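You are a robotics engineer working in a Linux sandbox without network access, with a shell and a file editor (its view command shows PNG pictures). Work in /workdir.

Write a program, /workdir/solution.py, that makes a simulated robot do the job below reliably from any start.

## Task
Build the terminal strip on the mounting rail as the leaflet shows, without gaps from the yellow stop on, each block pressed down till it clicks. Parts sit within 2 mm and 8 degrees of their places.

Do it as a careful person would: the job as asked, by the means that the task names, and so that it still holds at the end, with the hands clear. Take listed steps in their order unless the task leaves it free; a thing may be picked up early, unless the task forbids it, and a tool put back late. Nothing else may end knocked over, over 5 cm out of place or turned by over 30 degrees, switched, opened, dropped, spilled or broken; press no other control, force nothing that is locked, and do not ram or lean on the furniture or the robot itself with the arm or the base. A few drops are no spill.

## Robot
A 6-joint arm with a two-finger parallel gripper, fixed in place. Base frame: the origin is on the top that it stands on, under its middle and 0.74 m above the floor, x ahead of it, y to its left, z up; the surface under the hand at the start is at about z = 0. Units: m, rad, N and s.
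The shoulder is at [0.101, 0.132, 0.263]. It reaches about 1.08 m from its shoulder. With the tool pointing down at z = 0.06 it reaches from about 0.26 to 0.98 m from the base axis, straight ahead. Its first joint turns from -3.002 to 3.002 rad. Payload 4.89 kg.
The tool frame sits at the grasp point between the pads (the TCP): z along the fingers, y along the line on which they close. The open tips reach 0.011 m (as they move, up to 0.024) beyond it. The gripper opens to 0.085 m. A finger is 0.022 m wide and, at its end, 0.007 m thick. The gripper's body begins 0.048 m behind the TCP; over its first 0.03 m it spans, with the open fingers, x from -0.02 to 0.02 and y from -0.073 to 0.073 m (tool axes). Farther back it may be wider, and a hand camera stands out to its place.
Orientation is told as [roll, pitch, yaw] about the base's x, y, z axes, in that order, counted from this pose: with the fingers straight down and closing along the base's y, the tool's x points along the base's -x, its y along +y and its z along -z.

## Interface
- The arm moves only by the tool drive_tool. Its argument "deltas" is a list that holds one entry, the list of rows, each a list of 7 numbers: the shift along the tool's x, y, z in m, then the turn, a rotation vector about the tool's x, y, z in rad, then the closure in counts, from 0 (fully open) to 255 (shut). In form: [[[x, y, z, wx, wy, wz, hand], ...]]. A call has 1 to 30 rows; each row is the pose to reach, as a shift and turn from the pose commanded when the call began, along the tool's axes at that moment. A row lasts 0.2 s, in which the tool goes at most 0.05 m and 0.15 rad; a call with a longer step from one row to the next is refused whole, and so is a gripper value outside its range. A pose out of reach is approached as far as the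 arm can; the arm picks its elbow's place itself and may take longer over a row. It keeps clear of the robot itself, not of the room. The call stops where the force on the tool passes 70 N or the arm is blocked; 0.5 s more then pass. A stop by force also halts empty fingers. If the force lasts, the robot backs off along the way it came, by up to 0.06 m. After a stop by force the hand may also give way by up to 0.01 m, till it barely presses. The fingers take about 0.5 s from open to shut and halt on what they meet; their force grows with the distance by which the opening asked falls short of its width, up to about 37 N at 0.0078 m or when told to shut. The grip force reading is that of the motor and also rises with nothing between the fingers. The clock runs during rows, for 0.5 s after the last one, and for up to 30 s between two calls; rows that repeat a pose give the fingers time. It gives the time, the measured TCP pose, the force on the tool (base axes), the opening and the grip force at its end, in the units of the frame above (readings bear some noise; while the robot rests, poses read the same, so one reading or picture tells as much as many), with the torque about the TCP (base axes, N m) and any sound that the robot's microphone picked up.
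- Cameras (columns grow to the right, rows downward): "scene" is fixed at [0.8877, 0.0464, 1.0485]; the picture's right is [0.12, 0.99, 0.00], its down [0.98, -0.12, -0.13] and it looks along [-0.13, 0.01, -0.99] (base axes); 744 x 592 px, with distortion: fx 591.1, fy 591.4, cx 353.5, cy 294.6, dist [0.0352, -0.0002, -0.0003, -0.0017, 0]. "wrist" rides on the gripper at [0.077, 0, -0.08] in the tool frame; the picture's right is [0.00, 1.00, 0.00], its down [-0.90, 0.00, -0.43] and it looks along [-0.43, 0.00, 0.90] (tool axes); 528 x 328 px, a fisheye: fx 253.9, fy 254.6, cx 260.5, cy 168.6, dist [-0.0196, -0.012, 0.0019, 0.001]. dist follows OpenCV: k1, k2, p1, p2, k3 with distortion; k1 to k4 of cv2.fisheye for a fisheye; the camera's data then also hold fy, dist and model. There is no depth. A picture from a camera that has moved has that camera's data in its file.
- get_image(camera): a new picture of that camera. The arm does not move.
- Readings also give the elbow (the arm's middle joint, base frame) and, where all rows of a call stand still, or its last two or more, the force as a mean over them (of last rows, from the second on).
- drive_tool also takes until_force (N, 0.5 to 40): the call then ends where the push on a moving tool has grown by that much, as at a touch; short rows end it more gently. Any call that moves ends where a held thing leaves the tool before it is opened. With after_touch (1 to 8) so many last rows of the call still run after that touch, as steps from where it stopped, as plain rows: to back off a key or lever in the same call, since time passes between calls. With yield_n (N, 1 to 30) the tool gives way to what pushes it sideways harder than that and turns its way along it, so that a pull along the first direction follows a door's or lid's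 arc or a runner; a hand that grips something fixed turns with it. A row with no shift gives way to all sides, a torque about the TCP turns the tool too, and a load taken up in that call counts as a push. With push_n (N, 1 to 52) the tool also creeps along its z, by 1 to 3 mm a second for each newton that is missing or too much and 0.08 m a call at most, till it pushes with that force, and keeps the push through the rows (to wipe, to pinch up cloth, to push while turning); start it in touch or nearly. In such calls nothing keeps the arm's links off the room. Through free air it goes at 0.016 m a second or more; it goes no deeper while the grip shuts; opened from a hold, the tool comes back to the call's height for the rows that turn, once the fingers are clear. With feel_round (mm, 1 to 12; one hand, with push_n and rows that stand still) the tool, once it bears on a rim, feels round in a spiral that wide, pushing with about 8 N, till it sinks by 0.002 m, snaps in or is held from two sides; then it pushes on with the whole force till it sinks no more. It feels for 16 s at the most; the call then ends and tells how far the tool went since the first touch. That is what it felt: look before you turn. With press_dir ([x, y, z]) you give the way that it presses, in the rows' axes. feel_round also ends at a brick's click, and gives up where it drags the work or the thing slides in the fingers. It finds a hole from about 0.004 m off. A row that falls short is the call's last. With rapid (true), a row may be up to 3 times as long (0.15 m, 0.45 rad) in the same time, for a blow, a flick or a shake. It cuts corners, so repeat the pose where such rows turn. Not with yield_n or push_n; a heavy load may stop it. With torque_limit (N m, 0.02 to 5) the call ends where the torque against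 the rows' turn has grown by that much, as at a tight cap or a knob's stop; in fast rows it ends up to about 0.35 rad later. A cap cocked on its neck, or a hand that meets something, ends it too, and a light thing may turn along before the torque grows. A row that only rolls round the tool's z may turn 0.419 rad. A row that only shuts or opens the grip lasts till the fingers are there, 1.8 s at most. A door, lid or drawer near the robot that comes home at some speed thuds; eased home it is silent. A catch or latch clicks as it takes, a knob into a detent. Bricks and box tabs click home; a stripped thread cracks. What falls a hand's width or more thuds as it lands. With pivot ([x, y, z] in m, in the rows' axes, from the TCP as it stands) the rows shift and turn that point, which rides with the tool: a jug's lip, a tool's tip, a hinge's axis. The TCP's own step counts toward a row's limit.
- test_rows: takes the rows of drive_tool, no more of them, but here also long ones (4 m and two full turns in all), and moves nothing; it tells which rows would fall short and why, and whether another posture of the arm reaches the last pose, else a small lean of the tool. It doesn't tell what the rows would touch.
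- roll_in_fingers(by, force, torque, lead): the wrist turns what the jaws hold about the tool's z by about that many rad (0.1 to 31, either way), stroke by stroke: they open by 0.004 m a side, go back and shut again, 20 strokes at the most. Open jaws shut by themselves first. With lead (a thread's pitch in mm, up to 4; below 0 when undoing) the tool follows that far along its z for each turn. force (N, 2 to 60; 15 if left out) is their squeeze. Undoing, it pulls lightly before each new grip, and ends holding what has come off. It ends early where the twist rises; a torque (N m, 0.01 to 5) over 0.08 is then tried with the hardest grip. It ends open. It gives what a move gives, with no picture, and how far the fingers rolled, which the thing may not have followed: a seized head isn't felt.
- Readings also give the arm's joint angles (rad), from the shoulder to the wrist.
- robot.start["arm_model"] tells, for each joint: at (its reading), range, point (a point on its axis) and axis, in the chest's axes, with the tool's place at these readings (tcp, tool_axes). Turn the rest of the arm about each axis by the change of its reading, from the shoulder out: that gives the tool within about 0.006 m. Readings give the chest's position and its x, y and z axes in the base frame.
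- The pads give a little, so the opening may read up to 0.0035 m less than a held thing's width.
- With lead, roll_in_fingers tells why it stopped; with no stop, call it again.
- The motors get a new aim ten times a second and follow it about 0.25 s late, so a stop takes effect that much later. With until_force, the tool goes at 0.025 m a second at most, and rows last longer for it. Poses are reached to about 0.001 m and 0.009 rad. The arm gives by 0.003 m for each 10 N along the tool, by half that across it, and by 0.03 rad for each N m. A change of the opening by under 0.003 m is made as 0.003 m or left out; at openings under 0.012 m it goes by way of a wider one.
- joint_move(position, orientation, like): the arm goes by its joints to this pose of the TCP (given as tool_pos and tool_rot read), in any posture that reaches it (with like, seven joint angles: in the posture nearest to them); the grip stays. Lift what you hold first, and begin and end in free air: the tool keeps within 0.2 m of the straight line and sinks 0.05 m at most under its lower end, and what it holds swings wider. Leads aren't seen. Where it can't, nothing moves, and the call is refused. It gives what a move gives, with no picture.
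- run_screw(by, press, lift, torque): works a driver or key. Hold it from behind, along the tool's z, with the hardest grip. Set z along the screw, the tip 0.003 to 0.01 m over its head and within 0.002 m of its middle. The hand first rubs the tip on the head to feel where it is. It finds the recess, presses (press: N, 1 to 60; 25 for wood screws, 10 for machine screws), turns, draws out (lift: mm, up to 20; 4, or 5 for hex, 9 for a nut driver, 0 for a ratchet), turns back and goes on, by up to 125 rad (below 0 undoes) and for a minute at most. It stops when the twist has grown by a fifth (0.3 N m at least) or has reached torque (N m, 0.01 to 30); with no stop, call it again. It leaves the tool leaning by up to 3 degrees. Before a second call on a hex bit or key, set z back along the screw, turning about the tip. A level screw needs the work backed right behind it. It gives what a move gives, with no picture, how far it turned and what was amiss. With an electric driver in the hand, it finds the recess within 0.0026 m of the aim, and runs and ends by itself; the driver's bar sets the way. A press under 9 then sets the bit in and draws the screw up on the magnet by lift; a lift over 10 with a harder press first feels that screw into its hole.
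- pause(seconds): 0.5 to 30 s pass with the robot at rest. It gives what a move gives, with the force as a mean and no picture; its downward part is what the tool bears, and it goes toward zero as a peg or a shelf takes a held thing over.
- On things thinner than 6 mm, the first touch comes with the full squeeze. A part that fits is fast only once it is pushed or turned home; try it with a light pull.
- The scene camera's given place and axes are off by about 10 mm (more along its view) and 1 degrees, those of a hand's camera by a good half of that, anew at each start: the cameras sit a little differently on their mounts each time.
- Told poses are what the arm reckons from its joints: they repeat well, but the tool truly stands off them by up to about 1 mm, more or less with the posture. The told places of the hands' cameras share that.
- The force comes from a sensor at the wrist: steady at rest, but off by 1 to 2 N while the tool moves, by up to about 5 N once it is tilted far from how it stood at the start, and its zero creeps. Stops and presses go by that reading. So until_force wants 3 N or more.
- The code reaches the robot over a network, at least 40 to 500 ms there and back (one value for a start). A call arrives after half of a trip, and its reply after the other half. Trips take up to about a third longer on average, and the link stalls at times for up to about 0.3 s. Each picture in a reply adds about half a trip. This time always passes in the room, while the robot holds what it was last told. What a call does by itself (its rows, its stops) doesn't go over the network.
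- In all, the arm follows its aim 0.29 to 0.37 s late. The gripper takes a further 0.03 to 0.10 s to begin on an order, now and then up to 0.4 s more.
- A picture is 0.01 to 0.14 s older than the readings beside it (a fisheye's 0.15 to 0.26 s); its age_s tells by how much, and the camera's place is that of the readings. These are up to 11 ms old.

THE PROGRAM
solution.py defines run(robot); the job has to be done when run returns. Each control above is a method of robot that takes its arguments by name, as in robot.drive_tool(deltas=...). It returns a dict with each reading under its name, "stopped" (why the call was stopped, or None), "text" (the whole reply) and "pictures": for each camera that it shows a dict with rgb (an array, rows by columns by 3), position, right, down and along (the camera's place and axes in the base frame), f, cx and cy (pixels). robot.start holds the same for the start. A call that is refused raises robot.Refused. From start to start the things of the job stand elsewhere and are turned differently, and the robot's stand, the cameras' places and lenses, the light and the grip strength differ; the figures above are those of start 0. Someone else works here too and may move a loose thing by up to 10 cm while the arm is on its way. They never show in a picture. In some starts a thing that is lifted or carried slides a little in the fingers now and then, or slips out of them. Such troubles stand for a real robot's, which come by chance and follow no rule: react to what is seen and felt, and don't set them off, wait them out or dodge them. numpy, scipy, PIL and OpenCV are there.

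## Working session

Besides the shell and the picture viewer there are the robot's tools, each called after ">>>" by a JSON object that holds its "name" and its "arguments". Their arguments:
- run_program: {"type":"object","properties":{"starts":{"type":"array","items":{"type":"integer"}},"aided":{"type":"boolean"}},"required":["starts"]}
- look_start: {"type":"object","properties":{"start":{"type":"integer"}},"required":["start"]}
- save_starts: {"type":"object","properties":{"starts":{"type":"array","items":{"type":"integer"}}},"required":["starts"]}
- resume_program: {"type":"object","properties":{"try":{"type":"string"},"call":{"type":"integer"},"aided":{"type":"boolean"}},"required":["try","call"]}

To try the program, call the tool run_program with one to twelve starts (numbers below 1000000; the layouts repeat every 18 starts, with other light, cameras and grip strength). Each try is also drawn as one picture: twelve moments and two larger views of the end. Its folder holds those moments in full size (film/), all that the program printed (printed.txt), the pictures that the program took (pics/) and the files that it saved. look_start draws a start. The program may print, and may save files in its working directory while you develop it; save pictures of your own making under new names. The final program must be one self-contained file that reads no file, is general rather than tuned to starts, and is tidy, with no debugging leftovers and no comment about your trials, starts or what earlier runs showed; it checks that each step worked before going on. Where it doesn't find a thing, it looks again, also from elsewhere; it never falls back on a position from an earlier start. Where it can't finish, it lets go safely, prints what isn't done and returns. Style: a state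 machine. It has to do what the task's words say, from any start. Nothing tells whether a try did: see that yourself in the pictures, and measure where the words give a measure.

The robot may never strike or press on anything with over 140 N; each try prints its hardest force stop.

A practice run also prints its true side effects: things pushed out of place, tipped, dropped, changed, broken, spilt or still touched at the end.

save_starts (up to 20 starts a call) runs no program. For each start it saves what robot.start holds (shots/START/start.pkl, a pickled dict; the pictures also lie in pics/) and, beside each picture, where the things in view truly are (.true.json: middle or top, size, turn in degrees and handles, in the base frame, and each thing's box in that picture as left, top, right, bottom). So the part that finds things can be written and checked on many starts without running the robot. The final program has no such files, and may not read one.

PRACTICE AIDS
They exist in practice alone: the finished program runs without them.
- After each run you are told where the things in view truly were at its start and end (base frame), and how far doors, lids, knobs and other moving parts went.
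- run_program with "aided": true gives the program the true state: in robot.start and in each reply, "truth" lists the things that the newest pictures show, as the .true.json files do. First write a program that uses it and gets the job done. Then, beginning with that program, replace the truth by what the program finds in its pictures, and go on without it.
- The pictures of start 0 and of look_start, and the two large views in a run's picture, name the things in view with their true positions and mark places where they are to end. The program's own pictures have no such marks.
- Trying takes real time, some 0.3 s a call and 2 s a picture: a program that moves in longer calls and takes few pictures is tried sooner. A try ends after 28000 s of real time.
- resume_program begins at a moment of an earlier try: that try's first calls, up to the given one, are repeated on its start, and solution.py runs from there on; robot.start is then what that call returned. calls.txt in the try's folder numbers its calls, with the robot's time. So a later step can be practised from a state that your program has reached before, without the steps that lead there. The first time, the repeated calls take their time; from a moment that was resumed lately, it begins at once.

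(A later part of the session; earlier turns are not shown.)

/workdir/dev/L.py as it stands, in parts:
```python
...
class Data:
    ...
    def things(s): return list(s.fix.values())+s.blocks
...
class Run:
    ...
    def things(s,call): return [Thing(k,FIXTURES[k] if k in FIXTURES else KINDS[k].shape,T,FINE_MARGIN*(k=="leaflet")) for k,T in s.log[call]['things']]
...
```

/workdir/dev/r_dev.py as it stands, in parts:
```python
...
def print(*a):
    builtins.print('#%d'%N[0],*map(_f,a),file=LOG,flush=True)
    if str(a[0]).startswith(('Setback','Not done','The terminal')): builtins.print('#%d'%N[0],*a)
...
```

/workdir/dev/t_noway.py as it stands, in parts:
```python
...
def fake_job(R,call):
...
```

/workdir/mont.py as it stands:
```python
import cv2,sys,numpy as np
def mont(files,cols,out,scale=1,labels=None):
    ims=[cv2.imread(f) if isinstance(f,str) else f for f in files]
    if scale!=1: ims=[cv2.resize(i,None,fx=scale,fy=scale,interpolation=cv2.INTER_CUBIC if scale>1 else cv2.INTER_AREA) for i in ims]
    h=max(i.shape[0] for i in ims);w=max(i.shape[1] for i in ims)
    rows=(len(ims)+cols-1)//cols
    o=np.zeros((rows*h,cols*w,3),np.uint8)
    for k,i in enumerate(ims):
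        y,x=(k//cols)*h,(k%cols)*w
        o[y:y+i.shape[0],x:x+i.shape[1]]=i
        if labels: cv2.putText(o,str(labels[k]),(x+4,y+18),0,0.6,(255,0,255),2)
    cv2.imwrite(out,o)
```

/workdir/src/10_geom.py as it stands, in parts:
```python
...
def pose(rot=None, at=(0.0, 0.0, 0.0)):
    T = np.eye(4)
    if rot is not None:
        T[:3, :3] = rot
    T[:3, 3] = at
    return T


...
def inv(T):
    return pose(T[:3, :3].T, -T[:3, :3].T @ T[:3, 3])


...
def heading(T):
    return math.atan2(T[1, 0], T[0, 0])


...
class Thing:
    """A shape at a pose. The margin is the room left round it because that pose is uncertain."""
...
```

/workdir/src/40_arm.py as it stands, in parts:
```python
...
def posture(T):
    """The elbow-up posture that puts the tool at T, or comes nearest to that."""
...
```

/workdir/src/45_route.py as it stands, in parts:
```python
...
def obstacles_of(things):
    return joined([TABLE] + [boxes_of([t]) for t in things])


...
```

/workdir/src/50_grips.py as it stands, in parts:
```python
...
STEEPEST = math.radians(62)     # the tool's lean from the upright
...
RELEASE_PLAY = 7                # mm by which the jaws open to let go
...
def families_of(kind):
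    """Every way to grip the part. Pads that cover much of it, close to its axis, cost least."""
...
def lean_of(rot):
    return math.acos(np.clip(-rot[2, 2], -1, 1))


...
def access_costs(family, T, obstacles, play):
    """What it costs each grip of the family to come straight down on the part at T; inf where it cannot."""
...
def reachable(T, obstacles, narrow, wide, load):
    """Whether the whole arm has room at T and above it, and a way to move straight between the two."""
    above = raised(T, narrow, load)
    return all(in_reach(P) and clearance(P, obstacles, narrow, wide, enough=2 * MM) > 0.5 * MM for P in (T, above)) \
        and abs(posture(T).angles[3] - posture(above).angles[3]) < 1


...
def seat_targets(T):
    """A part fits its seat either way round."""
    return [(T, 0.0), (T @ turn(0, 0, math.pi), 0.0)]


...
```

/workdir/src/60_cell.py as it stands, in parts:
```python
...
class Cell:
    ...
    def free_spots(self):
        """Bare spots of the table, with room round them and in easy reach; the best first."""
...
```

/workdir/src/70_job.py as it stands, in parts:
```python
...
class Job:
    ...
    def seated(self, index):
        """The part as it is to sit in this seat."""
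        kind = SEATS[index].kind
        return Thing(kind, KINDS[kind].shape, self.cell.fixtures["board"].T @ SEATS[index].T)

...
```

```bash
cd /workdir && cat src/60_cell.py src/40_arm.py src/45_route.py
```

```text
# --------------------------------------------------- what is known of the table

LEAST_MATCH = 0.5       # of a fixture's colours with a picture
LEAST_SUPPORT = 0.42    # of a thing's edges by a picture
PARK_HEIGHT = 0.38
ROUGH_MARGIN, FINE_MARGIN = 0.022, 0.008    # round the leaflet, before and after the scene camera is aligned
# Distance, aim along the board, facing (in half turns) and pitch of the views of the board.
BOARD_VIEWS = [(0.3, 0, 0.5, 0), (0.2, -0.06, 0, 0), (0.2, 0.06, 0, 0.44), (0.19, 0.06, 0.5, -0.26),
               (0.2, 0.06, 1, 0), (0.2, -0.06, 1, 0.44), (0.19, -0.06, -0.5, -0.26)]
# The room over a spot of the table that a leaning hand needs, on top of what an upright one does.
LEANING_ROOM = Shape([box(1, 1, (0, 60), "hand"), box(30, 30, (60, 120), "hand"), box(90, 90, (120, 200), "hand")], 0.1)


def convincing(sighting):
    return sighting.fill > 0 and sighting.support > LEAST_SUPPORT


def measure_fixture(view, name, T, others):
    """Finds a fixture near T in this view alone. Returns its fitted things and their edges, or None."""
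    T, score = search_fixture(view, name, near=T)
    things = stocked(name, T)
    marks = fit([view], Freedom(things, 10, (0.02, 0.02, 0.05)), others, (6, 4, 2.5, 1.5))
    print("measure", name, round(score, 2), round(edge_support(marks), 2))
    return (things, marks) if score > 0.8 * LEAST_MATCH and edge_support(marks) > LEAST_SUPPORT else None


class Cell:
    """The arm, its cameras, and the things on the table as last seen."""

    def __init__(self, robot):
        self.arm = Arm(robot)
        self.mounts = {"scene": Mount(), "wrist": Mount()}
        self.fixtures = {}
        self.measured = set()
        self.loose = []
        self.built = {}
        self.held = None
        self.overview = None
        self.just_seen = None
        self.dismissed = []

    def things(self, without=None):
        return [t for t in [*self.fixtures.values(), *self.built.values(), *self.loose] if t is not without]

    def look(self, camera="wrist"):
        picture = self.arm.picture(camera)
        robot = hand_things(self.arm.pose, self.arm.width)
        if camera == "scene":
            robot += link_things(self.arm.pose)
        return View(picture, self.mounts[camera], robot)

    def travel(self, goals, opening=None):
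        """Goes through free air to the first of these poses that a clear way leads to."""
        self.just_seen = None
        obstacles, width = obstacles_of(self.things()), max(self.arm.width, opening or 0)
        for goal in goals:
            if posture(goal).spare > -0.02 and clearance(goal, obstacles, width, load=self.held) > 0:
                rows = route(self.arm.aim, goal, obstacles, width, self.held)
                if rows:
                    if opening:
                        self.arm.closure = self.arm.count_for(opening)
                    if not self.arm.follow(rows + rows[-1:], free=True):
                        raise Setback(f"the move was stopped: {self.arm.stopped}")
                    return
        raise Unreachable("no clear way leads there")

    def look_from(self, poses):
        """A view from the first of these poses that leaves the hand good room."""
        obstacles = obstacles_of(self.things())
        self.travel((T for T in poses if clearance(T, obstacles, FULLY_OPEN) > 0.015), FULLY_OPEN)
        return self.look()

    def look_at(self, target, distance, yaw=None, pitch=0.0):
        return self.look_from(T for far in (distance, distance + 0.05, distance + 0.12)
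                              for T in viewpoints(target, far, self.arm.aim, yaw, pitch))

    def park(self, swing=0.0):
        """Lifts the hand and draws it back, out of the scene camera's way."""
        here = self.arm.aim
        if "leaflet" not in self.fixtures:
            self.travel([moved(here, UP * max(0.0, PARK_HEIGHT - here[2, 3])), here])
        bearing = math.atan2(here[1, 3], here[0, 3]) + swing
        self.travel(turn(0, 0, bearing * share) @ pose(TOOL_DOWN, (reach, 0, PARK_HEIGHT + rise))
                    for share in (1, 0.5, 0) for reach in (0.36, 0.5) for rise in (0, 0.06))

    def survey(self, bearing):
        """A view from the hand, held high over the table in this direction."""
        return self.look_from(turn(0, 0, bearing) @ pose(turn(0, -0.44)[:3, :3] @ TOOL_DOWN, (reach, 0, PARK_HEIGHT))
                              for reach in (0.6, 0.5))

    def sight_fixtures(self, view):
        """Notes roughly where the fixtures stand that this view shows and that are still missing."""
        for name in ("first tray", "second tray", "board", "leaflet"):
            if name not in self.fixtures:
                T, score = search_fixture(view, name, self.things())
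                print("sight", name, round(score, 2))
                if score > LEAST_MATCH:
                    self.fixtures[name] = Thing(name, FIXTURES[name], T, ROUGH_MARGIN * (name == "leaflet"))

    def measure_board(self):
        """Looks at the board from all round. This fixes its pose and the wrist camera's mount."""
        board, mount = self.fixtures["board"], Freedom([self.mounts["wrist"]], 8, 0.015)
        stand = Freedom([board], (40, 40, 1), (0.002, 0.002, 0.1))
        yaw, all_marks = heading(board.T), []
        for distance, along, facing, pitch in BOARD_VIEWS:
            view = self.look_at(carry(board.T, (along, 0, 0.02)), distance, yaw + facing * math.pi, pitch)
            found = measure_fixture(view, "board", board.T, [])
            if found:
                all_marks.append(vouched(found[1][0], board))
                for reach in (60, 20, 10):
                    adjust(all_marks, [stand, mount], reach, finest=3)
                print("  board", board.T[:3, 3], heading(board.T), self.mounts["wrist"].T[:3, 3], edge_support(all_marks))
        if len(all_marks) < 4 or edge_support(all_marks) < LEAST_SUPPORT:
            del self.fixtures["board"]
            raise Setback("the board is not where it seemed to be")

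    def measure_tray(self, name):
        tray = self.fixtures[name]
        views = []
        for facing in (0.5, -0.5):
            view = self.look_at(tray.middle, 0.26, heading(tray.T) + facing * math.pi)
            found = measure_fixture(view, name, tray.T, [])
            if found:
                views.append(view)
                tray.T = shift(*found[0][0].T[:2, 3]) @ turn(0, 0, heading(found[0][0].T))
        if not views:
            del self.fixtures[name]
            raise Setback(f"the {name} is not where it seemed to be")
        things = stocked(name, tray.T)
        fit(views, Freedom(things, (5, 5, 1), (0.002, 0.002, 0.03)), [], (4, 2.5, 1.5))
        tray.T = things[0].T
        self.loose += things[1:]

    def align_scene_camera(self, view):
        """Corrects the scene camera's mount by the measured fixtures, then places the leaflet anew."""
        all_marks = []
        for name in ("board", *TRAY_SLOTS):
            T = self.fixtures[name].T
            found = measure_fixture(view, name, T, [])
            if found:
                all_marks += map(vouched, found[1], stocked(name, T))
        mount = Freedom([view.mount], 20, 0.03)
        for reach in (60, 20, 10):
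            adjust(all_marks, [mount], reach, finest=2)
        print("scene", view.mount.T[:3, 3], edge_support(all_marks))
        leaflet = self.fixtures["leaflet"]
        leaflet.T, leaflet.margin = search_fixture(view, "leaflet", near=leaflet.T)[0], FINE_MARGIN

    def missing(self):
        """The kinds of the parts whose places are not known."""
        have = [t.kind for t in [*self.built.values(), *self.loose, self.held] if t]
        return list((Counter(seat.kind for seat in SEATS) - Counter(have)).elements())

    def in_work_area(self, point):
        return -0.01 < point[2] < 0.13 and np.linalg.norm(point - SHOULDER) < 1.25 and any(
            np.linalg.norm(point - self.fixtures[name].middle) < 0.4 for name in ("board", *TRAY_SLOTS))

    def doubted(self, view, point):
        """The loose parts near the point that the view does not show where they were."""
        return [t for t in self.loose if np.linalg.norm(t.middle - point) < 0.09
                and gainsays(view, t, self.things(without=t))]

    def examine(self, point, kinds):
        """Looks at a point from two sides, and notes the part of these kinds that lies there."""
        first = self.look_at(point, 0.17)
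        doubted = self.doubted(first, point)
        known = [t for t in self.things() if t not in doubted]
        glimpse = max((locate_part(kind, [first], known, point, 0.025) for kind in kinds), key=lambda s: s.score)
        print("glimpse", glimpse.thing.kind, glimpse.thing.middle, glimpse[1:], [t.kind for t in doubted])
        if glimpse.fill < 0 or glimpse.support < 0.4 * LEAST_SUPPORT:
            return False
        point, before = glimpse.thing.middle, unit(first.eye - glimpse.thing.middle)
        views = [first, self.look_from(T for far in (0.17, 0.22, 0.29) for T in sorted(
            viewpoints(point, far, self.arm.aim), key=lambda T: max(0.82, -before @ T[:3, :3] @ CAMERA_ALONG)))]
        seen = max((locate_part(kind, views, known, point, 0.02, [glimpse.thing.T] * (kind == glimpse.thing.kind))
                    for kind in kinds), key=lambda s: s.score)
        print("examined", seen.thing.kind, seen.thing.middle, seen.thing.T[2, :3], seen[1:])
        if not convincing(seen):
            return False
        self.loose.append(seen.thing)
        self.just_seen = seen.thing
        for part in doubted:
            if gap_between(boxes_of([part]), boxes_of([seen.thing])) < -2.5 * MM \
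                    or all(gainsays(view, part, self.things(without=part)) for view in views):
                self.loose.remove(part)
        return True

    def follow_hints(self, view, most):
        """Examines up to so many spots of each colour at which this view hints at missing parts."""
        known = self.things()
        evidence = Evidence(view, known)
        hints = [(strength, KINDS[kind].paint, point) for kind in set(self.missing())
                 for strength, point in hints_of(kind, evidence, known) if self.in_work_area(point)]
        tries = Counter()
        for strength, paint, point in sorted(hints, key=lambda hint: -hint[0]):
            alike = {kind for kind in self.missing() if KINDS[kind].paint == paint}
            done = [p for colour, p in self.dismissed if colour == paint]
            done += [t.middle for t in self.loose if KINDS[t.kind].paint == paint and t not in known]
            if alike and tries[paint] < most and all(np.linalg.norm(point - p) > 0.018 for p in done):
                print("hint", paint, strength, point)
                tries[paint] += 1
                with contextlib.suppress(Unreachable):
                    if self.examine(point, alike):
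                        continue
                self.dismissed.append((paint, point))

    def sweep_points(self):
        """Points that cover the work area, when each is looked at from high above."""
        board = self.fixtures["board"].T
        points = [self.fixtures[name].middle for name in ("board", *TRAY_SLOTS)]
        return points + list(carry(board, [(x, y, 0) for x in (-0.4, -0.14, 0.14, 0.4) for y in (-0.2, 0.12)]))

    def free_spots(self):
        """Bare spots of the table, with room round them and in easy reach; the best first."""
        board = self.fixtures["board"].T
        spots = carry(board, [(x, y, 0) for x in np.arange(-0.4, 0.41, 0.02) for y in np.arange(-0.3, 0.21, 0.02)])
        spots[:, 2] = 0
        room = gaps_between(LEANING_ROOM.boxes, boxes_of(self.things()), spots, 0.13)
        ring = [(r * math.cos(a), r * math.sin(a), 0) for r in (0.02, 0.045) for a in np.arange(8) * math.pi / 4]
        pixels = self.overview.project(spots[:, None] + ring)
        bare = mismatch(tint(cv2.blur(self.overview.rgb, (3, 3))[self.overview.index(pixels)]), PAINTS["table"]) < 9
        reach = np.linalg.norm(spots[:, :2] - SHOULDER[:2], axis=1)
        scores = (room + 0.5 * (bare & self.overview.shows(pixels)).mean(1) - 0.7 * np.maximum(0, np.abs(reach - 0.6) - 0.08)
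                  - 0.1 * np.linalg.norm(spots - board[:3, 3], axis=1) - (room < 0.04))
        return spots[leaders(scores, spots / 0.1, 3)]
# ------------------------------------------------------------------- the arm

SHOULDER = np.array([0.06, 0.0, 0.263])     # on the first joint's axis
UPPER_ARM, FOREARM, WRIST_SIDE, WRIST_DROP, WRIST_TO_TCP = 0.425, 0.392, 0.134, 0.1, 0.242
CAMERA_AT = np.array([0.077, 0.0, -0.08])
CAMERA_ALONG = unit(np.array([-0.4326, 0.0, 0.9016]))
FULLY_OPEN = 85.0

# The first joint, the tool's lean in and across the arm's plane, and the last joint; the points
# through which the links run; and how far (rad) the joints are inside their comfortable ranges.
Posture = namedtuple("Posture", "angles elbow wrist bend head spare")


def posture(T):
    """The elbow-up posture that puts the tool at T, or comes nearest to that."""
    x, z = T[:3, 0], T[:3, 2]
    head = T[:3, 3] - WRIST_TO_TCP * z
    dx, dy, _ = head - SHOULDER
    radius = math.hypot(dx, dy)
    swing = math.atan2(dy, dx) - math.asin(WRIST_SIDE / max(radius, WRIST_SIDE))
    out, side = np.array([[math.cos(swing), math.sin(swing), 0], [-math.sin(swing), math.cos(swing), 0]])
    lean, sway = math.atan2(-z @ out, -z[2]), -math.asin(np.clip(z @ side, -1, 1))
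    back = math.sin(lean) * UP - math.cos(lean) * out
    bend = head + WRIST_DROP * back
    wrist = bend - WRIST_SIDE * side
    roll = math.atan2(x @ np.cross(z, back), x @ back)
    ahead, above = (wrist - SHOULDER) @ out, wrist[2] - SHOULDER[2]
    fold = math.acos(np.clip((ahead ** 2 + above ** 2 - UPPER_ARM ** 2 - FOREARM ** 2) / (2 * UPPER_ARM * FOREARM), -1, 1))
    rise = math.atan2(ahead, above) - math.atan2(FOREARM * math.sin(fold), UPPER_ARM + FOREARM * math.cos(fold))
    elbow = SHOULDER + UPPER_ARM * (math.sin(rise) * out + math.cos(rise) * UP)
    spare = min(5 * (radius - 0.24), 2.8 - abs(swing), fold - 0.27, 2.65 - fold,
                1.5 - abs(rise + fold - lean - 1.6), 1.15 - abs(sway), 2.96 - abs(roll))
    return Posture(np.array([swing, lean, sway, roll]), elbow, wrist, bend, head, spare)


def in_reach(T):
    return posture(T).spare >= 0


def wrist_rotation(swing, lean, sway, roll):
    return (turn(0, 0, swing) @ turn(0, lean, 0) @ turn(-sway, 0, 0) @ pose(TOOL_DOWN) @ turn(0, 0, roll))[:3, :3]


def fingertip(width):
    """How far (mm) the fingertips reach beyond the TCP at this opening (mm)."""
    return math.sqrt(57.5 ** 2 - (width / 2 - 5.7) ** 2) - 33


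@functools.lru_cache(maxsize=None)
def finger_shape(narrow, wide):
    """The room that the fingers take while they move between two openings (mm)."""
    tip, root = fingertip(narrow), fingertip(wide)
    pieces = []
    for s in (1, -1):
        pieces += [box(11, (s * narrow / 2, s * (wide / 2 + 7.5)), (tip - 20, tip), "hand"),
                   box(11, (s * narrow / 2, s * (wide / 2 + 14)), (root - 37.5, tip - 20), "hand"),
                   box(14, (s * narrow / 2, s * (wide / 2 + 33)), (-50, tip - 37.5), "hand")]
    return Shape(pieces, 20 * MM)


PALM = Shape([box(22, 73, (-78, -48), "hand"), box(44, 65, (-170, -78), "hand"), box(48, 48, (-300, -170), "hand"),
              box((44, 104), 20, (-124, -68), "hand"), box((-78, -44), 38, (-148, -82), "hand")], 50 * MM)
# The shoulder, the upper arm, the elbow, the forearm and the two links of the wrist: radius and extent (mm).
LINKS = [Shape(rod(radius, extent, "hand"), 0.1) for radius, extent in (
    (60, (0, 215)), (54, (0, 425)), (60, (-45, 210)), (48, (0, 392)), (50, (-60, 185)), (50, (-55, 150)))]


def hand_things(T, narrow, wide=None):
    return [Thing("hand", finger_shape(round(narrow, 1), round(wide or narrow, 1)), T), Thing("hand", PALM, T)]


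def link_things(T):
    stance = posture(T)
    side = unit(stance.bend - stance.wrist)
    starts = (SHOULDER, SHOULDER + 0.138 * side, stance.elbow, stance.elbow, stance.wrist, stance.bend)
    ways = (side, stance.elbow - SHOULDER, side, stance.wrist - stance.elbow, side, stance.head - stance.bend)
    things = []
    for shape, start, z in zip(LINKS, starts, map(unit, ways)):
        x = side if abs(side @ z) < 0.5 else np.cross(side, UP)
        things.append(Thing("arm", shape, pose(np.c_[x, np.cross(z, x), z], start)))
    return things


class Setback(Exception):
    """A step did not work out; the text says how."""


class Unreachable(Setback):
    """The arm has no way to a pose."""


class Arm:
    """Moves the tool to poses in the base frame.

    Rows count from the commanded pose, which the robot does not tell. A Kalman filter
    keeps track of it from the rows sent and the poses read.
    """

    READING_NOISE = np.diag([0.3 * MM] * 3 + [0.0026] * 3) ** 2

    def __init__(self, robot):
        self.robot = robot
        self.note(robot.start)
        self.closure = self.count_for(self.width)
        self.idle_force = self.force
        self.forget_aim()

    @staticmethod
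    def count_for(width):
        return int(np.clip(round((85.3 - width) * 3), 0, 255))

    def note(self, reply):
        self.pose = pose(Rotation.from_euler("xyz", reply["tool_rot"]).as_matrix() @ TOOL_DOWN, reply["tool_pos"])
        self.width = reply["gripper_width"] / MM
        self.force = np.array(reply.get("mean force", reply["contact_force"]), float)
        self.clicked = "snap" in reply["text"] or "click" in reply["text"]
        self.stopped = reply["stopped"]

    def forget_aim(self):
        self.aim, self.doubt = self.pose, 100 * self.READING_NOISE

    def track_aim(self, goal):
        lever = np.eye(6)
        lever[:3, 3:] = np.cross(goal[:3, 3] - self.aim[:3, 3], np.eye(3))
        self.aim, self.doubt = goal, lever @ self.doubt @ lever.T + 0.02 * self.READING_NOISE
        if np.linalg.norm(self.force - self.idle_force) > 3.5:
            return
        miss = np.r_[self.pose[:3, 3] - goal[:3, 3], rotvec(self.pose @ inv(goal))]
        if miss @ np.linalg.solve(self.doubt + self.READING_NOISE, miss) > 25:
            self.doubt = self.doubt + np.outer(miss, miss) * 10
        gain = self.doubt @ np.linalg.inv(self.doubt + self.READING_NOISE)
        self.aim, self.doubt = nudged(goal, gain @ miss), self.doubt - gain @ self.doubt

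    def follow(self, poses, free=False, **guards):
        """Sends these poses as rows; tells whether all of them ran."""
        for first in range(0, len(poses), 30):
            chunk = poses[first:first + 30]
            steps = [inv(self.aim) @ T for T in chunk]
            rows = [[*map(float, step[:3, 3]), *map(float, rotvec(step)), self.closure] for step in steps]
            try:
                self.note(self.robot.drive_tool(deltas=[rows], **guards))
            except self.robot.Refused as refusal:
                raise Setback(f"a move was refused: {refusal}") from refusal
            if self.stopped or "push_n" in guards:
                self.forget_aim()
                return False
            if free:
                self.idle_force = self.force
            self.track_aim(chunk[-1])
        return True

    def line(self, goal, step=0.02, rest=0, **guards):
        far, angle = apart(self.aim, goal)
        n = max(1, math.ceil(max(far / step, angle / 0.1)))
        return self.follow([between(self.aim, goal, (k + 1) / n) for k in range(n)] + [goal] * rest, **guards)

    def touch(self, goal, force=4.0):
        """Creeps towards the goal till something is met."""
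        self.line(goal, step=0.0015, until_force=force)

    def grip(self, width):
        self.closure = self.count_for(width)
        return self.follow([self.aim])

    def feel_round(self, radius, force):
        """Bears down and feels round in a spiral (mm) for a way to sink in."""
        down = [float(c) for c in -UP @ self.aim[:3, :3]]
        self.follow([self.aim] * 3, push_n=force, feel_round=radius, press_dir=down)

    def bearing(self):
        """The force with which the tool bears down."""
        return (self.force - self.idle_force)[2]

    def picture(self, camera):
        return self.robot.get_image(camera=camera)["pictures"][camera]
# ------------------------------------------------------------ keeping clear

TABLE = Boxes(np.array([[0.6, 0.0, -0.5]]), np.eye(3)[None], np.array([[2.0, 2.0, 0.5]]))
TRAVEL_CLEARANCE = 0.008


def obstacles_of(things):
    return joined([TABLE] + [boxes_of([t]) for t in things])


def clearance(T, obstacles, narrow, wide=None, load=None, enough=0.02):
    """How far the robot stays from the obstacles with its tool at T.

    The load is a held thing, with its pose in the tool's frame.
    """
    things = hand_things(T, narrow, wide) + link_things(T)
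    if load:
        things.append(Thing(load.kind, load.shape, T @ load.T))
    return gap_between(boxes_of(things), obstacles, enough)


def rows_between(A, B):
    """Poses from A to B: straight for the TCP, and the way round that the wrist's joints allow."""
    a, b = posture(A), posture(B)
    n = max(1, math.ceil(apart(A, B)[0] / 0.04))
    while True:
        shares = np.arange(n + 1) / n
        poses = [pose(wrist_rotation(*(a.angles + k * (b.angles - a.angles))), A[:3, 3] + k * (B[:3, 3] - A[:3, 3]))
                 for k in shares]
        widest = max(apart(p, q)[1] for p, q in zip(poses, poses[1:]))
        if widest < 0.13:
            return poses[1:]
        n = math.ceil(n * widest / 0.125)


def route(A, B, obstacles, width, load=None):
    """Rows from A to B that keep clear of the obstacles, or None."""
    def clear(T):
        return clearance(T, obstacles, width, load=load, enough=TRAVEL_CLEARANCE)

    def via(T, height, reach):
        out = T[:3, 3] - SHOULDER
        out[2] = 0
        return moved(T, UP * max(0, height - T[2, 3]) - unit(out) * max(0, np.linalg.norm(out) - reach))

    needed = min(TRAVEL_CLEARANCE, clear(A), clear(B)) - 0.5 * MM
    spare = min(0.0, posture(A).spare) - 0.03
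    ways = [[B]]
    for reach, height in itertools.product((1.2, 0.8, 0.6, 0.42), (0.12, 0.17, 0.24, 0.33, 0.42)):
        ways.append([via(A, height, reach), via(B, height, reach), B])
        ways.append([via(A, height, 1.2), via(A, height, reach), via(B, height, reach), via(B, height, 1.2), B])
    for way in ways:
        if all(posture(T).spare > spare for T in way):
            legs = [rows_between(P, Q) for P, Q in zip([A] + way, way) if max(apart(P, Q)) > 1e-9 or Q is B]
            if all(posture(T).spare > spare and clear(T) >= needed for leg in legs for T in leg):
                return [T for leg in legs for T in leg + leg[-1:]]
    return None


def viewpoints(target, distance, start, wanted_yaw=None, wanted_pitch=0.0):
    """Tool poses that aim the wrist camera at the target, the handiest first."""
    found = []
    now = posture(start)
    for yaw, pitch in itertools.product(np.radians(np.arange(0, 360, 15)), (0.0, 0.22, 0.44, -0.26, -0.52)):
        rot = (turn(0, 0, yaw) @ turn(0, pitch, 0))[:3, :3] @ TOOL_DOWN
        T = pose(rot, target - rot @ (CAMERA_AT + distance * CAMERA_ALONG))
        stance = posture(T)
        if stance.spare >= 0:
            cost = 2 * abs(pitch - wanted_pitch) + 0.15 * np.abs(stance.angles - now.angles).sum()
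            found.append((cost + (0 if wanted_yaw is None else abs(wrap(yaw - wanted_yaw))), T))
    return [T for _, T in sorted(found, key=lambda f: f[0])]
```

```bash
cd /workdir && cat dev/t_noway.py dev/r_dev.py dev/r_drop.py dev/r_resume.py dev/r_args.py dev/lg.sh dev/ed.py
```

```text
from L import *
def desc(p,T):
    if p is None: return 'NONE'
    g=inv(p.hold); return f"w{p.width} o{p.opening} tcp {g[:3,3]*1e3} lean {np.degrees(lean_of((T@g)[:3,:3])):.0f}/{np.degrees(lean_of((p.target@g)[:3,:3])):.0f} cost {p.cost:.1f} up {p.target[2,:3]}"
def fake_job(R,call):
    j=Job.__new__(Job); c=Cell.__new__(Cell); j.cell=c
    th=R.things(call); c.fixtures={t.kind:t for t in th if t.kind in FIXTURES}; c.built={}; c.loose=[]; c.held=None
    B=c.fixtures['board'].T
    for t in th:
        if t.kind in FIXTURES: continue
        k=[i for i,s in enumerate(SEATS) if s.kind==t.kind and apart(B@s.T,t.T)[0]<1e-4]
        if k: c.built[k[0]]=t
        else: c.loose.append(t)
    c.overview=R.view([k for k,e in R.log.items() if e['camera']=='scene' and k<=call][-1],True)
    return j
if __name__=='__main__':
  for name,c0,c1,kind,p in (('020_start7',401,403,'jumper',[0.16,-0.446,0.014]),('020_start6',317,319,'earth terminal',[0.847,-0.383,0.03])):
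    R=Run(name); j=fake_job(R,c1); c=j.cell
    part=locate_part(kind,[R.view(c0),R.view(c1)],c.things(),np.array(p),0.02).thing; c.loose.append(part)
    pickle.dump((part.kind,part.T),open(f'v/{name}.part','wb'))
    others=c.things(without=part); obs=obstacles_of(others); spots=c.free_spots(); print('spots',spots,'seat',j.seat, part.T)
    for f in families_of(kind):
        tk=np.array([f.costs+access_costs(f,part.T,obs,pl) for pl,_ in PLAYS])
        rot=part.T[:3,:3]@f.rot
        if lean_of(rot)<STEEPEST: print(f.width,f.rot[:,2],'lean %.0f'%np.degrees(lean_of(rot)),'spare %.2f'%posture(pose(rot,part.middle)).spare,'%.1f'%tk.min())
    print(desc(plan_setting_down(part,spots,others),part.T))

import pickle, time, builtins
np.set_printoptions(suppress=True,precision=2,linewidth=200,legacy='1.25')
LOG=open('log.txt','w'); N=[0,0]
def _f(x):
    if isinstance(x,(float,np.floating)): return '%.3g'%x
    if isinstance(x,tuple): return ' '.join(map(_f,x))
    if isinstance(x,np.ndarray) and np.abs(x).max()<1.3: return np.array2string(x,precision=3)
    return str(x)
def print(*a):
    builtins.print('#%d'%N[0],*map(_f,a),file=LOG,flush=True)
    if str(a[0]).startswith(('Setback','Not done','The terminal')): builtins.print('#%d'%N[0],*a)
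_run=run
def run(robot):
    log=[]; box={}; last={}
    STD=('clock','tool_pos','tool_rot','contact_force','wrist_torque','gripper_width','grasp_force','joint angles','elbow','mean force','chest position','chest axes',"joints allow a turn about the tool's z of")
    def watch(r):
        for t in r.get('truth',[]):
            if t['centre'][2]>0.1: continue
            key=[k for k in last if k[0]==t['name'] and np.linalg.norm(np.array(k[1])-t['centre'])<0.0025]
            if not key and N[1]>1 and not any(np.linalg.norm(b.middle-t['centre'])<0.0016 for b in box['job'].cell.built.values()): print('   TRUTH',t['name'],t['centre'],t['yaw'],t['tilt'])
            last[t['name'],tuple(t['centre'])]=1
    def gi(camera):
        r=robot.get_image(camera=camera); N[0]+=1; N[1]+=1; c=box['job'].cell; watch(r)
        if c.held and r.get('truth'):
            m=carry(c.arm.pose,c.held.middle); t=min(r['truth'],key=lambda t:np.linalg.norm(m-t['centre']))
            print('   INHAND',t['name'],np.round((t['centre']-m)@c.arm.pose[:3,:3]/MM,1)+0.0,'tilt',t['tilt'],round(math.degrees(math.acos(min(1,(c.arm.pose@c.held.T)[2,2])))))
        pic=dict(r['pictures'][camera]); pic['rgb']=cv2.imencode('.png',np.ascontiguousarray(pic['rgb']))[1]
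        log.append(dict(call=N[0],camera=camera,picture=pic,truth=r.get('truth'),pose=c.arm.pose,width=c.arm.width,mount=c.mounts[camera].T,
            things=[(t.kind,t.T) for t in c.things()],held=c.held and (c.held.kind,c.held.T)))
        return r
    def dt(**k):
        r=robot.drive_tool(**k); N[0]+=1
        extra=[x for x in r['text'].split('\n') if x.split(':')[0] not in STD+('stops so far',)]
        if extra or r['stopped']: print('   reply',r['clock'],[x[:150] for x in extra],'F',r['contact_force'],'w',r['gripper_width'])
        return r
    class R:
        start=robot.start; Refused=robot.Refused; get_image=staticmethod(gi); drive_tool=staticmethod(dt)
    box['job']=job=globals().get('TestJob',Job)(R)
    try: job.run()
    finally:
        pickle.dump(log,open('views.pkl','wb')); print('cpu',time.process_time())
        pickle.dump(job.cell.fixtures['board'].T if 'board' in job.cell.fixtures else None,open('board.pkl','wb'))


class TestJob(Job):
    """drops each chosen part once, somewhere on its way"""
    def __init__(self, robot):
        super().__init__(robot)
        self.rng=np.random.default_rng(int(abs(robot.start['pictures']['scene']['position'][0])*1e6)+DROPSEED)
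        self.todo=set(self.rng.choice(16,NDROP,replace=False))
    def carry(self):
        cell,arm=self.cell,self.arm
        if self.seat in self.todo and self.bound_for_seat():
            self.todo.remove(self.seat)
            goal=raised(self.tool_at_target(), self.plan.width, cell.held)
            rows=route(arm.aim,goal,obstacles_of(cell.things()),arm.width,cell.held)
            k=self.rng.integers(0,len(rows))
            rows=rows[:k+3]; n=min(k,28)
            if k>n: arm.follow(rows[:k-n]); rows=rows[k-n:]
            steps=[inv(arm.aim)@T for T in rows[:30]]
            r=[[*map(float,s[:3,3]),*map(float,rotvec(s)),255 if j<n else arm.count_for(self.plan.width+20)] for j,s in enumerate(steps)]
            r+=r[-1:]*(len(r)<30)
            r[-1][6]=arm.count_for(self.plan.width+20)
            arm.note(arm.robot.drive_tool(deltas=[r])); arm.forget_aim(); arm.grip(0)
            print('DROPPED',cell.held.kind,arm.pose[:3,3])
            self.check_grip()
        return super().carry()
NDROP=6; DROPSEED=0

class TestJob(Job):
    def __init__(self, robot):
        super().__init__(robot)
        log={e['call']:e for e in pickle.load(open(f'/workdir/runs/{RUN}/views.pkl','rb'))}
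        c=self.cell; e=log[max(k for k in log if k<=CALL)]
        th=[Thing(k,FIXTURES[k] if k in FIXTURES else KINDS[k].shape,T,FINE_MARGIN*(k=='leaflet')) for k,T in e['things']]
        c.fixtures={t.kind:t for t in th if t.kind in FIXTURES}; B=c.fixtures['board'].T; c.measured=set(FIXTURES)
        for t in th:
            if t.kind in FIXTURES: continue
            k=[i for i,s in enumerate(SEATS) if s.kind==t.kind and apart(B@s.T,t.T)[0]<1e-4]
            if k: c.built[k[0]]=t
            else: c.loose.append(t)
        c.mounts['wrist'].T=e['mount']
        sc=[x for x in log.values() if x['camera']=='scene']; c.mounts['scene'].T=sc[-1]['mount']
        pic=dict(sc[-1]['picture']); pic['rgb']=cv2.imdecode(pic['rgb'],1); c.overview=View(pic,c.mounts['scene'])
        self.lost_at=LOST and np.array(LOST)
    def sight(self): return self.choose
TPART=[[1.359631073446891e-32, -1.0, -6.123233995736766e-17, 0.6440096379619642], [2.220446049250313e-16, 6.123233995736766e-17, -1.0, 0.3043799012686941], [1.0, 0.0, 2.220446049250313e-16, 0.0019], [0.0, 0.0, 0.0, 1.0]]
#!/bin/bash
# lg.sh RUN from to
awk -v a=$2 -v b=$3 '{n=substr($1,2)+0} (n>=a&&n<=b)' /workdir/runs/$1/log.txt | grep -v STATE | sed 's/stopped in row \([0-9]*\): the force on the tool changed.*\] F/touch row \1 F/; s/terminal//; s/  */ /g' | cut -c1-${4:-150}
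def sub(f,a,b):
    f='/workdir/src/'+[x for x in __import__('os').listdir('/workdir/src') if x.startswith(str(f))][0]
    s=open(f).read(); assert s.count(a)==1,(f,a,s.count(a)); open(f,'w').write(s.replace(a,b))
```

```bash
cd /workdir && cat dev/L.py && dev/lg.sh 025_start14 200 330 170 | head -120
```

```text
import glob,pickle,json,sys,os,time
sys.path.insert(0,'/workdir')
from mont import mont
for _f in sorted(glob.glob('/workdir/src/*.py')): exec(compile(open(_f).read(),_f,'exec'))
np.set_printoptions(suppress=True,precision=2,linewidth=160)
def start(s): return pickle.load(open(f'/workdir/shots/{s}/start.pkl','rb'))
def truth(s): return json.load(open(f'/workdir/shots/{s}/pics/000_scene.true.json'))['things']
def true_trays(s):
    t=truth(s); out={}
    part=[x for x in t if x['name']=='partition plate'][0]
    for name in TRAY_SLOTS:
        best=None
        for b in [x for x in t if x['name']=='blue terminal']:
            sl=[q for q in TRAY_SLOTS[name] if q[2]=='blue terminal'][0]
            T=shift(*b['centre'][:2])@turn(0,0,np.radians(b['yaw']))@shift(-sl[0]*MM,-sl[1]*MM)
            e=0;A=[];Bq=[]
            for x,y,k in TRAY_SLOTS[name]:
                p=carry(T,[x*MM,y*MM,0])[:2]; c=min((q for q in t if q['name']==k),key=lambda q:np.linalg.norm(q['centre'][:2]-p))
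                e+=np.linalg.norm(c['centre'][:2]-p); A.append(complex(x,y)*MM);Bq.append(complex(*c['centre'][:2]))
            if best is None or e<best[0]:
                A=np.array(A);Bq=np.array(Bq); a=np.angle(((Bq-Bq.mean())*np.conj(A-A.mean())).sum()); o=Bq.mean()-A.mean()*np.exp(1j*a)
                best=(e,shift(o.real,o.imag)@turn(0,0,a))
        out[name]=best[1]
    return out
def bgr(v): return np.clip(v.rgb,0,255).astype(np.uint8)[...,::-1].copy()
def wire(im,v,things,sc=1,off=(0,0),col=(255,0,255)):
    for th in things:
        P=carry(th.T,th.shape.points); d=P-v.eye; far=np.linalg.norm(d,axis=1)
        h=cast(things,v.eye,d/far[:,None]); uv=(v.project(P[h.far>far-0.001])-off+0.5)*sc-0.5
        uv=np.rint(uv).astype(int); ok=(uv>=0).all(1)&(uv[:,0]<im.shape[1])&(uv[:,1]<im.shape[0])
        im[uv[ok,1],uv[ok,0]]=col
    return im
class Data:
        d=pickle.load(open(path,'rb')); s.mounts={}
        for k,T in d['mounts'].items(): s.mounts[k]=Mount(); s.mounts[k].T=T
        s.fix={k:Thing(k,FIXTURES[k],T) for k,T in d['fix'].items()}; s.log=d['log']; s.views=[]; s.truth={}
        for cam,r in s.log:
            robot=hand_things(r['pose'],r['width'])+(link_things(r['pose']) if cam=='scene' else [])
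            s.views.append(View(r['pictures'][cam],s.mounts[cam],robot))
            for t in r.get('truth',[]): s.truth[(t['name'],round(t['centre'][0],2),round(t['centre'][1],2))]=t
        s.blocks=[b for n in TRAY_SLOTS for b in stocked(n,s.fix[n].T)[1:]]
        s.small=[t for t in s.truth.values() if 'jumper' in t['name'] or 'marker' in t['name']]
    def things(s): return list(s.fix.values())+s.blocks
KN={'jumper bridge':'jumper','white group marker':'white marker','yellow group marker':'yellow marker'}
def crop(v,p,r=40,sc=2,things=None):
    c=np.rint(v.project(np.array(p))).astype(int); im=cv2.copyMakeBorder(bgr(v),r,r,r,r,0); c=np.clip(c,0,[v.width,v.height])
    im=cv2.resize(im[c[1]:c[1]+2*r,c[0]:c[0]+2*r],None,fx=sc,fy=sc,interpolation=cv2.INTER_CUBIC)
    if things: wire(im,v,things,sc,c-r)
    return im
class Run:
    def __init__(s,name):
        s.dir=sorted(glob.glob(f'/workdir/runs/{name}*'))[-1] if not os.path.isdir(f'/workdir/runs/{name}') else f'/workdir/runs/{name}'
        s.log={e['call']:e for e in pickle.load(open(s.dir+'/views.pkl','rb'))}
    def view(s,call,final=False):
        e=s.log[call]; pic=dict(e['picture']); pic['rgb']=cv2.imdecode(pic['rgb'],1); m=Mount(); m.T=e['mount']
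        if final: m.T=[x for x in s.log.values() if x['camera']==e['camera']][-1]['mount']
        robot=hand_things(e['pose'],e['width'])+(link_things(e['pose']) if e['camera']=='scene' else [])
        return View(pic,m,robot)
    def things(s,call): return [Thing(k,FIXTURES[k] if k in FIXTURES else KINDS[k].shape,T,FINE_MARGIN*(k=="leaflet")) for k,T in s.log[call]['things']]
    def held(s,call):
        k,T=s.log[call]['held']; return Thing(k,KINDS[k].shape,T)
#204 inspect partition plate [-0.423 0.06 0.002] 0.00895 0.000879 0.907 0.742
#204 plan partition plate 34 [ 0.1 0. 61.13] 0.000734 0.00248 2.08 [0.561 0.362 0.022] 1
#207 gripped 33.9 [-0.11 0.55 -0.07]
#211 DROPPED partition plate [0.434 0.282 0.156]
#211 Setback: the partition plate is not between the jaws
#215 TRUTH partition plate [0.332, 0.164, 0.02] 145 90
#215 hint orange 0.578 [0.334 0.171 0.026]
#217 glimpse partition plate [0.333 0.164 0.021] 0.00132 0.963 0.778 []
#219 examined partition plate [0.333 0.163 0.02 ] [0.928 0.372 0.002] 0.00244 0.965 0.78
#219 plan partition plate 52 [20.15 0. 32. ] 0.381 0 22.2 [0.298 0.48 0.002] 2.22e-16
#222 gripped 51.9 [ 0.12 -0.4 0.31]
#225 reply 445 ['heard: thud', 'stopped in row 14: the held thing left the tool; the commanded pose is now the measured one'] F [-0.4, -0.3, 0.2] w 0.0094
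#225 Setback: the move was stopped: stopped in row 14: the held thing left the tool; the commanded pose is now the measured one
#229 TRUTH partition plate [0.312, 0.462, 0.002] -146 90
#229 hint orange 0.576 [0.305 0.454 0.023]
#231 glimpse partition plate [0.313 0.461 0.002] 0.00215 0.969 0.882 []
#233 examined partition plate [0.313 0.461 0.002] [1. 0.002 0. ] 0.00395 0.968 0.839
#233 plan partition plate 34 [22.73 0. 48.5 ] 0.00181 0 21.7 [0.644 0.304 0.002] 2.22e-16
#236 gripped 33.9 [-0.04 -0.3 1.18]
#240 TRUTH partition plate [0.644, 0.277, 0.097] -28 90
#240 INHAND partition plate [-1.6 0.3 -0.3] tilt 90 90
#240 held partition plate [-0. 0. -1.44] 0.867 0.948 0.592
#242 reply 480 ["touch row 9 F [0.4, 0.5, 0.9] w 0.0339
#242 sunk [ 1.03 -0.17 1.16] [ 0.29 -0.067 -0.269] False
#247 TRUTH partition plate [0.644, 0.276, 0.002] 90 90
#247 inspect partition plate [0.465 0.12 0.004] 0.00578 0.00203 0.957 0.861
#247 plan partition plate 34 [22.73 0. 48.5 ] 0.000112 0 21.4 [0.298 0.48 0.002] 2.22e-16
#250 gripped 33.9 [0.3 0.01 0.71]
#254 TRUTH partition plate [0.317, 0.459, 0.098] 130 90
#254 INHAND partition plate [-0.8 0.7 -0.3] tilt 90 90
#254 held partition plate [-0. -0. -0.345] 0.899 0.947 0.615
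#256 reply 511 ["touch row 8 F [-0.8, 1.1, 1.5] w 0.0339
#256 sunk [-0.46 0.41 1.37] [0.285 0.41 0.249] False
#261 TRUTH partition plate [0.318, 0.46, 0.002] 135 90
#261 inspect partition plate [-0.211 0.76 -0.002] 0.00332 0.00187 0.959 0.814
#261 plan partition plate 34 [22.73 0. 48.5 ] 0.0013 0 21.4 [0.411 0.536 0.002] 2.22e-16
#264 gripped 33.9 [ 0.09 -0.04 0.71]
#268 TRUTH partition plate [0.431, 0.516, 0.097] 174 90
#268 INHAND partition plate [-0.9 0. -0.7] tilt 90 90
#268 held partition plate [-0. -0. -1.242] 0.894 0.935 0.613
#270 reply 540 ["touch row 8 F [-0.6, 0.3, 0.5] w 0.0339
#270 sunk [-0.25 -0.41 0.37] [0.473 0.287 0.126] False
#275 TRUTH partition plate [0.431, 0.517, 0.002] 135 90
#275 inspect partition plate [0.162 0.707 0.004] 0.00522 0.00187 0.959 0.815
#275 plan partition plate 34 [22.73 0. 48.5 ] 0.000137 0 21.4 [0.242 0.508 0.002] 2.22e-16
#278 gripped 33.9 [0.15 1.15 0.75]
#282 TRUTH partition plate [0.261, 0.487, 0.098] -152 90
#282 INHAND partition plate [-0.4 0.8 -0.6] tilt 90 90
#282 held partition plate [-0. -0. -0.277] 0.901 0.941 0.619
#284 reply 569 ["touch row 7 F [-0.1, 0.3, 0.6] w 0.0339
#284 sunk [0.61 0.07 0.59] [0.335 0.687 0.205] False
#289 TRUTH partition plate [0.262, 0.488, 0.002] 135 90
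#289 inspect partition plate [ 0.452 0.395 -0. ] 0.00236 0.00199 0.961 0.848
#289 plan partition plate 34 [22.73 0. 48.5 ] 1.72e-05 0 21.4 [0.369 0.522 0.002] 2.22e-16
#292 gripped 33.9 [0.15 0.4 0.96]
#296 TRUTH partition plate [0.389, 0.501, 0.096] 81 90
#296 INHAND partition plate [-0.4 0.6 0.5] tilt 90 90
#296 held partition plate [-0. -0. 0.186] 0.918 0.943 0.635
#298 reply 598 ["touch row 8 F [-0.5, 0.7, 0.6] w 0.0339
#298 sunk [0.14 0.36 0.9 ] [ 0.518 -0.075 0.499] False
#303 TRUTH partition plate [0.389, 0.502, 0.002] 135 90
#303 inspect partition plate [0.627 0.022 0.001] 0.00195 0.00188 0.963 0.814
#303 plan partition plate 34 [22.73 0. 48.5 ] 6.42e-05 0 21.7 [0.644 0.304 0.002] 2.22e-16
#306 gripped 33.9 [0.66 0.5 0.9 ]
#310 INHAND partition plate [-0.5 0.1 -0.8] tilt 90 90
#310 held partition plate [-0. -0. -0.921] 0.952 0.95 0.667
#312 reply 629 ["touch row 8 F [-0.3, 0.1, 0.9] w 0.0339
#312 sunk [-0.09 -0.77 0.98] [-0.01 -0.13 -0.298] False
#317 inspect partition plate [ 0.397 -0.132 0.006] 0.00575 0.00203 0.959 0.86
#317 plan partition plate 34 [22.73 0. 48.5 ] 0.000165 0 21.4 [0.298 0.48 0.002] 2.22e-16
#320 reply 645 ['stops so far: 1, the hardest at 70 N', 'stopped in row 1: the force on the tool passed its limit at 70 N (the readings are from after the stop); the comm
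#320 gripped 0 [-1.4 -0.28 5.19]
#320 Setback: the partition plate is not between the jaws
#321 reply 647 ['stops so far: 1, the hardest at 70 N'] F [-0.4, 0.9, 0.3] w 0.0406
#322 reply 649 ['stops so far: 1, the hardest at 70 N'] F [-0.7, 0.7, -0.8] w 0.0406
#323 reply 651 ['stops so far: 1, the hardest at 70 N'] F [0.0, 1.0, 0.2] w 0.085
#324 hint orange 0.534 [0.644 0.264 0.023]
#325 reply 653 ['stops so far: 1, the hardest at 70 N'] F [-0.3, 0.1, 0.5] w 0.085
#326 glimpse partition plate [0.642 0.276 0.002] 0.00215 0.942 0.905 []
#327 reply 658 ['stops so far: 1, the hardest at 70 N'] F [-0.2, 0.6, -0.2] w 0.085
#328 examined partition plate [0.642 0.276 0.002] [ 1. -0. 0.001] 0.00417 0.956 0.874
#328 plan partition plate 34 [22.73 0. 48.5 ] 0.000768 0 21.4 [0.298 0.48 0.002] 2.22e-16
#329 reply 665 ['stops so far: 1, the hardest at 70 N'] F [-0.1, 0.8, -0.1] w 0.0452
#330 reply 670 ['stops so far: 1, the hardest at 70 N'] F [-1.2, 0.4, 1.1] w 0.0452
```

```bash
cd /workdir && cat > dev/t.py <<'E'
from t_noway import *
R=Run('025_start14'); j=fake_job(R,247); c=j.cell
part=[t for t in c.loose if t.kind=='partition plate'][0]
others=c.things(without=part); obs=obstacles_of(others)
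print(j.seat, {k:(t.T[:2,3],round(np.degrees(heading(t.T)))) for k,t in c.fixtures.items()}, c.free_spots())
S=j.seated(5).T
for f in families_of('partition plate'):
    for T,_ in seat_targets(S)[:]:
        rot=T[:3,:3]@f.rot
        if lean_of(rot)<STEEPEST and f.rot[2,2]>-0.99 and f.rot[1,1]>0:
            a=access_costs(f,T,obs,RELEASE_PLAY)
            ok=[k for k in np.argsort(a+f.costs) if np.isfinite(a[k])]
            n=0
            for k in ok[:3]:
                hold=inv(pose(f.rot,f.tcps[k]))
                n+=reachable(T@inv(hold),obs,f.width,f.width+7,Thing(part.kind,part.shape,hold))
            print(f.width,f.rot[:,2],'toolz',rot[:,2],'lean %.0f'%np.degrees(lean_of(rot)),'spare %.2f'%posture(pose(rot,T[:3,3])).spare,len(ok),n)
E
python dev/t.py
```

```text
5 {'first tray': (array([0.83, 0.47]), -140), 'second tray': (array([0.37, 0.18]), -123), 'board': (array([0.56, 0.36]), -135), 'leaflet': (array([0.73, 0.18]), -127)} [[0.32 0.46 0.  ]
 [0.42 0.5  0.  ]
 [0.57 0.2  0.  ]]
34 [ 0.87  0.   -0.5 ] toolz [-0.61 -0.61 -0.5 ] lean 60 spare -0.04 0 0
34 [ 0.87  0.   -0.5 ] toolz [ 0.61  0.61 -0.5 ] lean 60 spare -1.14 0 0
34 [ 0.71  0.   -0.71] toolz [-0.5  -0.5  -0.71] lean 45 spare 0.03 63 3
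34 [ 0.71  0.   -0.71] toolz [ 0.5   0.5  -0.71] lean 45 spare -0.72 0 0
34 [ 0.5   0.   -0.87] toolz [-0.35 -0.35 -0.87] lean 30 spare 0.10 84 3
34 [ 0.5   0.   -0.87] toolz [ 0.35  0.36 -0.86] lean 30 spare -0.28 0 0
34 [ 0.26  0.   -0.97] toolz [-0.18 -0.18 -0.97] lean 15 spare 0.15 104 3
34 [ 0.26  0.   -0.97] toolz [ 0.18  0.19 -0.97] lean 15 spare 0.15 109 3
34 [-0.26  0.   -0.97] toolz [ 0.18  0.19 -0.97] lean 15 spare 0.15 109 3
34 [-0.26  0.   -0.97] toolz [-0.18 -0.18 -0.97] lean 15 spare 0.96 104 3
34 [-0.5   0.   -0.87] toolz [ 0.35  0.36 -0.86] lean 30 spare -0.28 0 0
34 [-0.5   0.   -0.87] toolz [-0.35 -0.35 -0.87] lean 30 spare 0.99 84 3
34 [-0.71  0.   -0.71] toolz [ 0.5   0.5  -0.71] lean 45 spare -0.72 0 0
34 [-0.71  0.   -0.71] toolz [-0.5  -0.5  -0.71] lean 45 spare 0.80 63 3
34 [-0.87  0.   -0.5 ] toolz [ 0.61  0.61 -0.5 ] lean 60 spare -1.14 0 0
34 [-0.87  0.   -0.5 ] toolz [-0.61 -0.61 -0.5 ] lean 60 spare 0.46 52 3
56 [ 0.87  0.   -0.5 ] toolz [-0.61 -0.61 -0.5 ] lean 60 spare -0.04 0 0
56 [ 0.87  0.   -0.5 ] toolz [ 0.61  0.61 -0.5 ] lean 60 spare -1.14 0 0
56 [ 0.71  0.   -0.71] toolz [-0.5  -0.5  -0.71] lean 45 spare 0.03 0 0
56 [ 0.71  0.   -0.71] toolz [ 0.5   0.5  -0.71] lean 45 spare -0.72 0 0
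56 [ 0.5   0.   -0.87] toolz [-0.35 -0.35 -0.87] lean 30 spare 0.10 0 0
56 [ 0.5   0.   -0.87] toolz [ 0.35  0.36 -0.86] lean 30 spare -0.28 0 0
56 [ 0.26  0.   -0.97] toolz [-0.18 -0.18 -0.97] lean 15 spare 0.15 0 0
56 [ 0.26  0.   -0.97] toolz [ 0.18  0.19 -0.97] lean 15 spare 0.15 7 3
56 [-0.26  0.   -0.97] toolz [ 0.18  0.19 -0.97] lean 15 spare 0.15 9 3
56 [-0.26  0.   -0.97] toolz [-0.18 -0.18 -0.97] lean 15 spare 0.96 0 0
56 [-0.5   0.   -0.87] toolz [ 0.35  0.36 -0.86] lean 30 spare -0.28 0 0
56 [-0.5   0.   -0.87] toolz [-0.35 -0.35 -0.87] lean 30 spare 0.99 0 0
56 [-0.71  0.   -0.71] toolz [ 0.5   0.5  -0.71] lean 45 spare -0.72 0 0
56 [-0.71  0.   -0.71] toolz [-0.5  -0.5  -0.71] lean 45 spare 0.80 0 0
56 [-0.87  0.   -0.5 ] toolz [ 0.61  0.61 -0.5 ] lean 60 spare -1.14 0 0
56 [-0.87  0.   -0.5 ] toolz [-0.61 -0.61 -0.5 ] lean 60 spare 0.46 0 0
```

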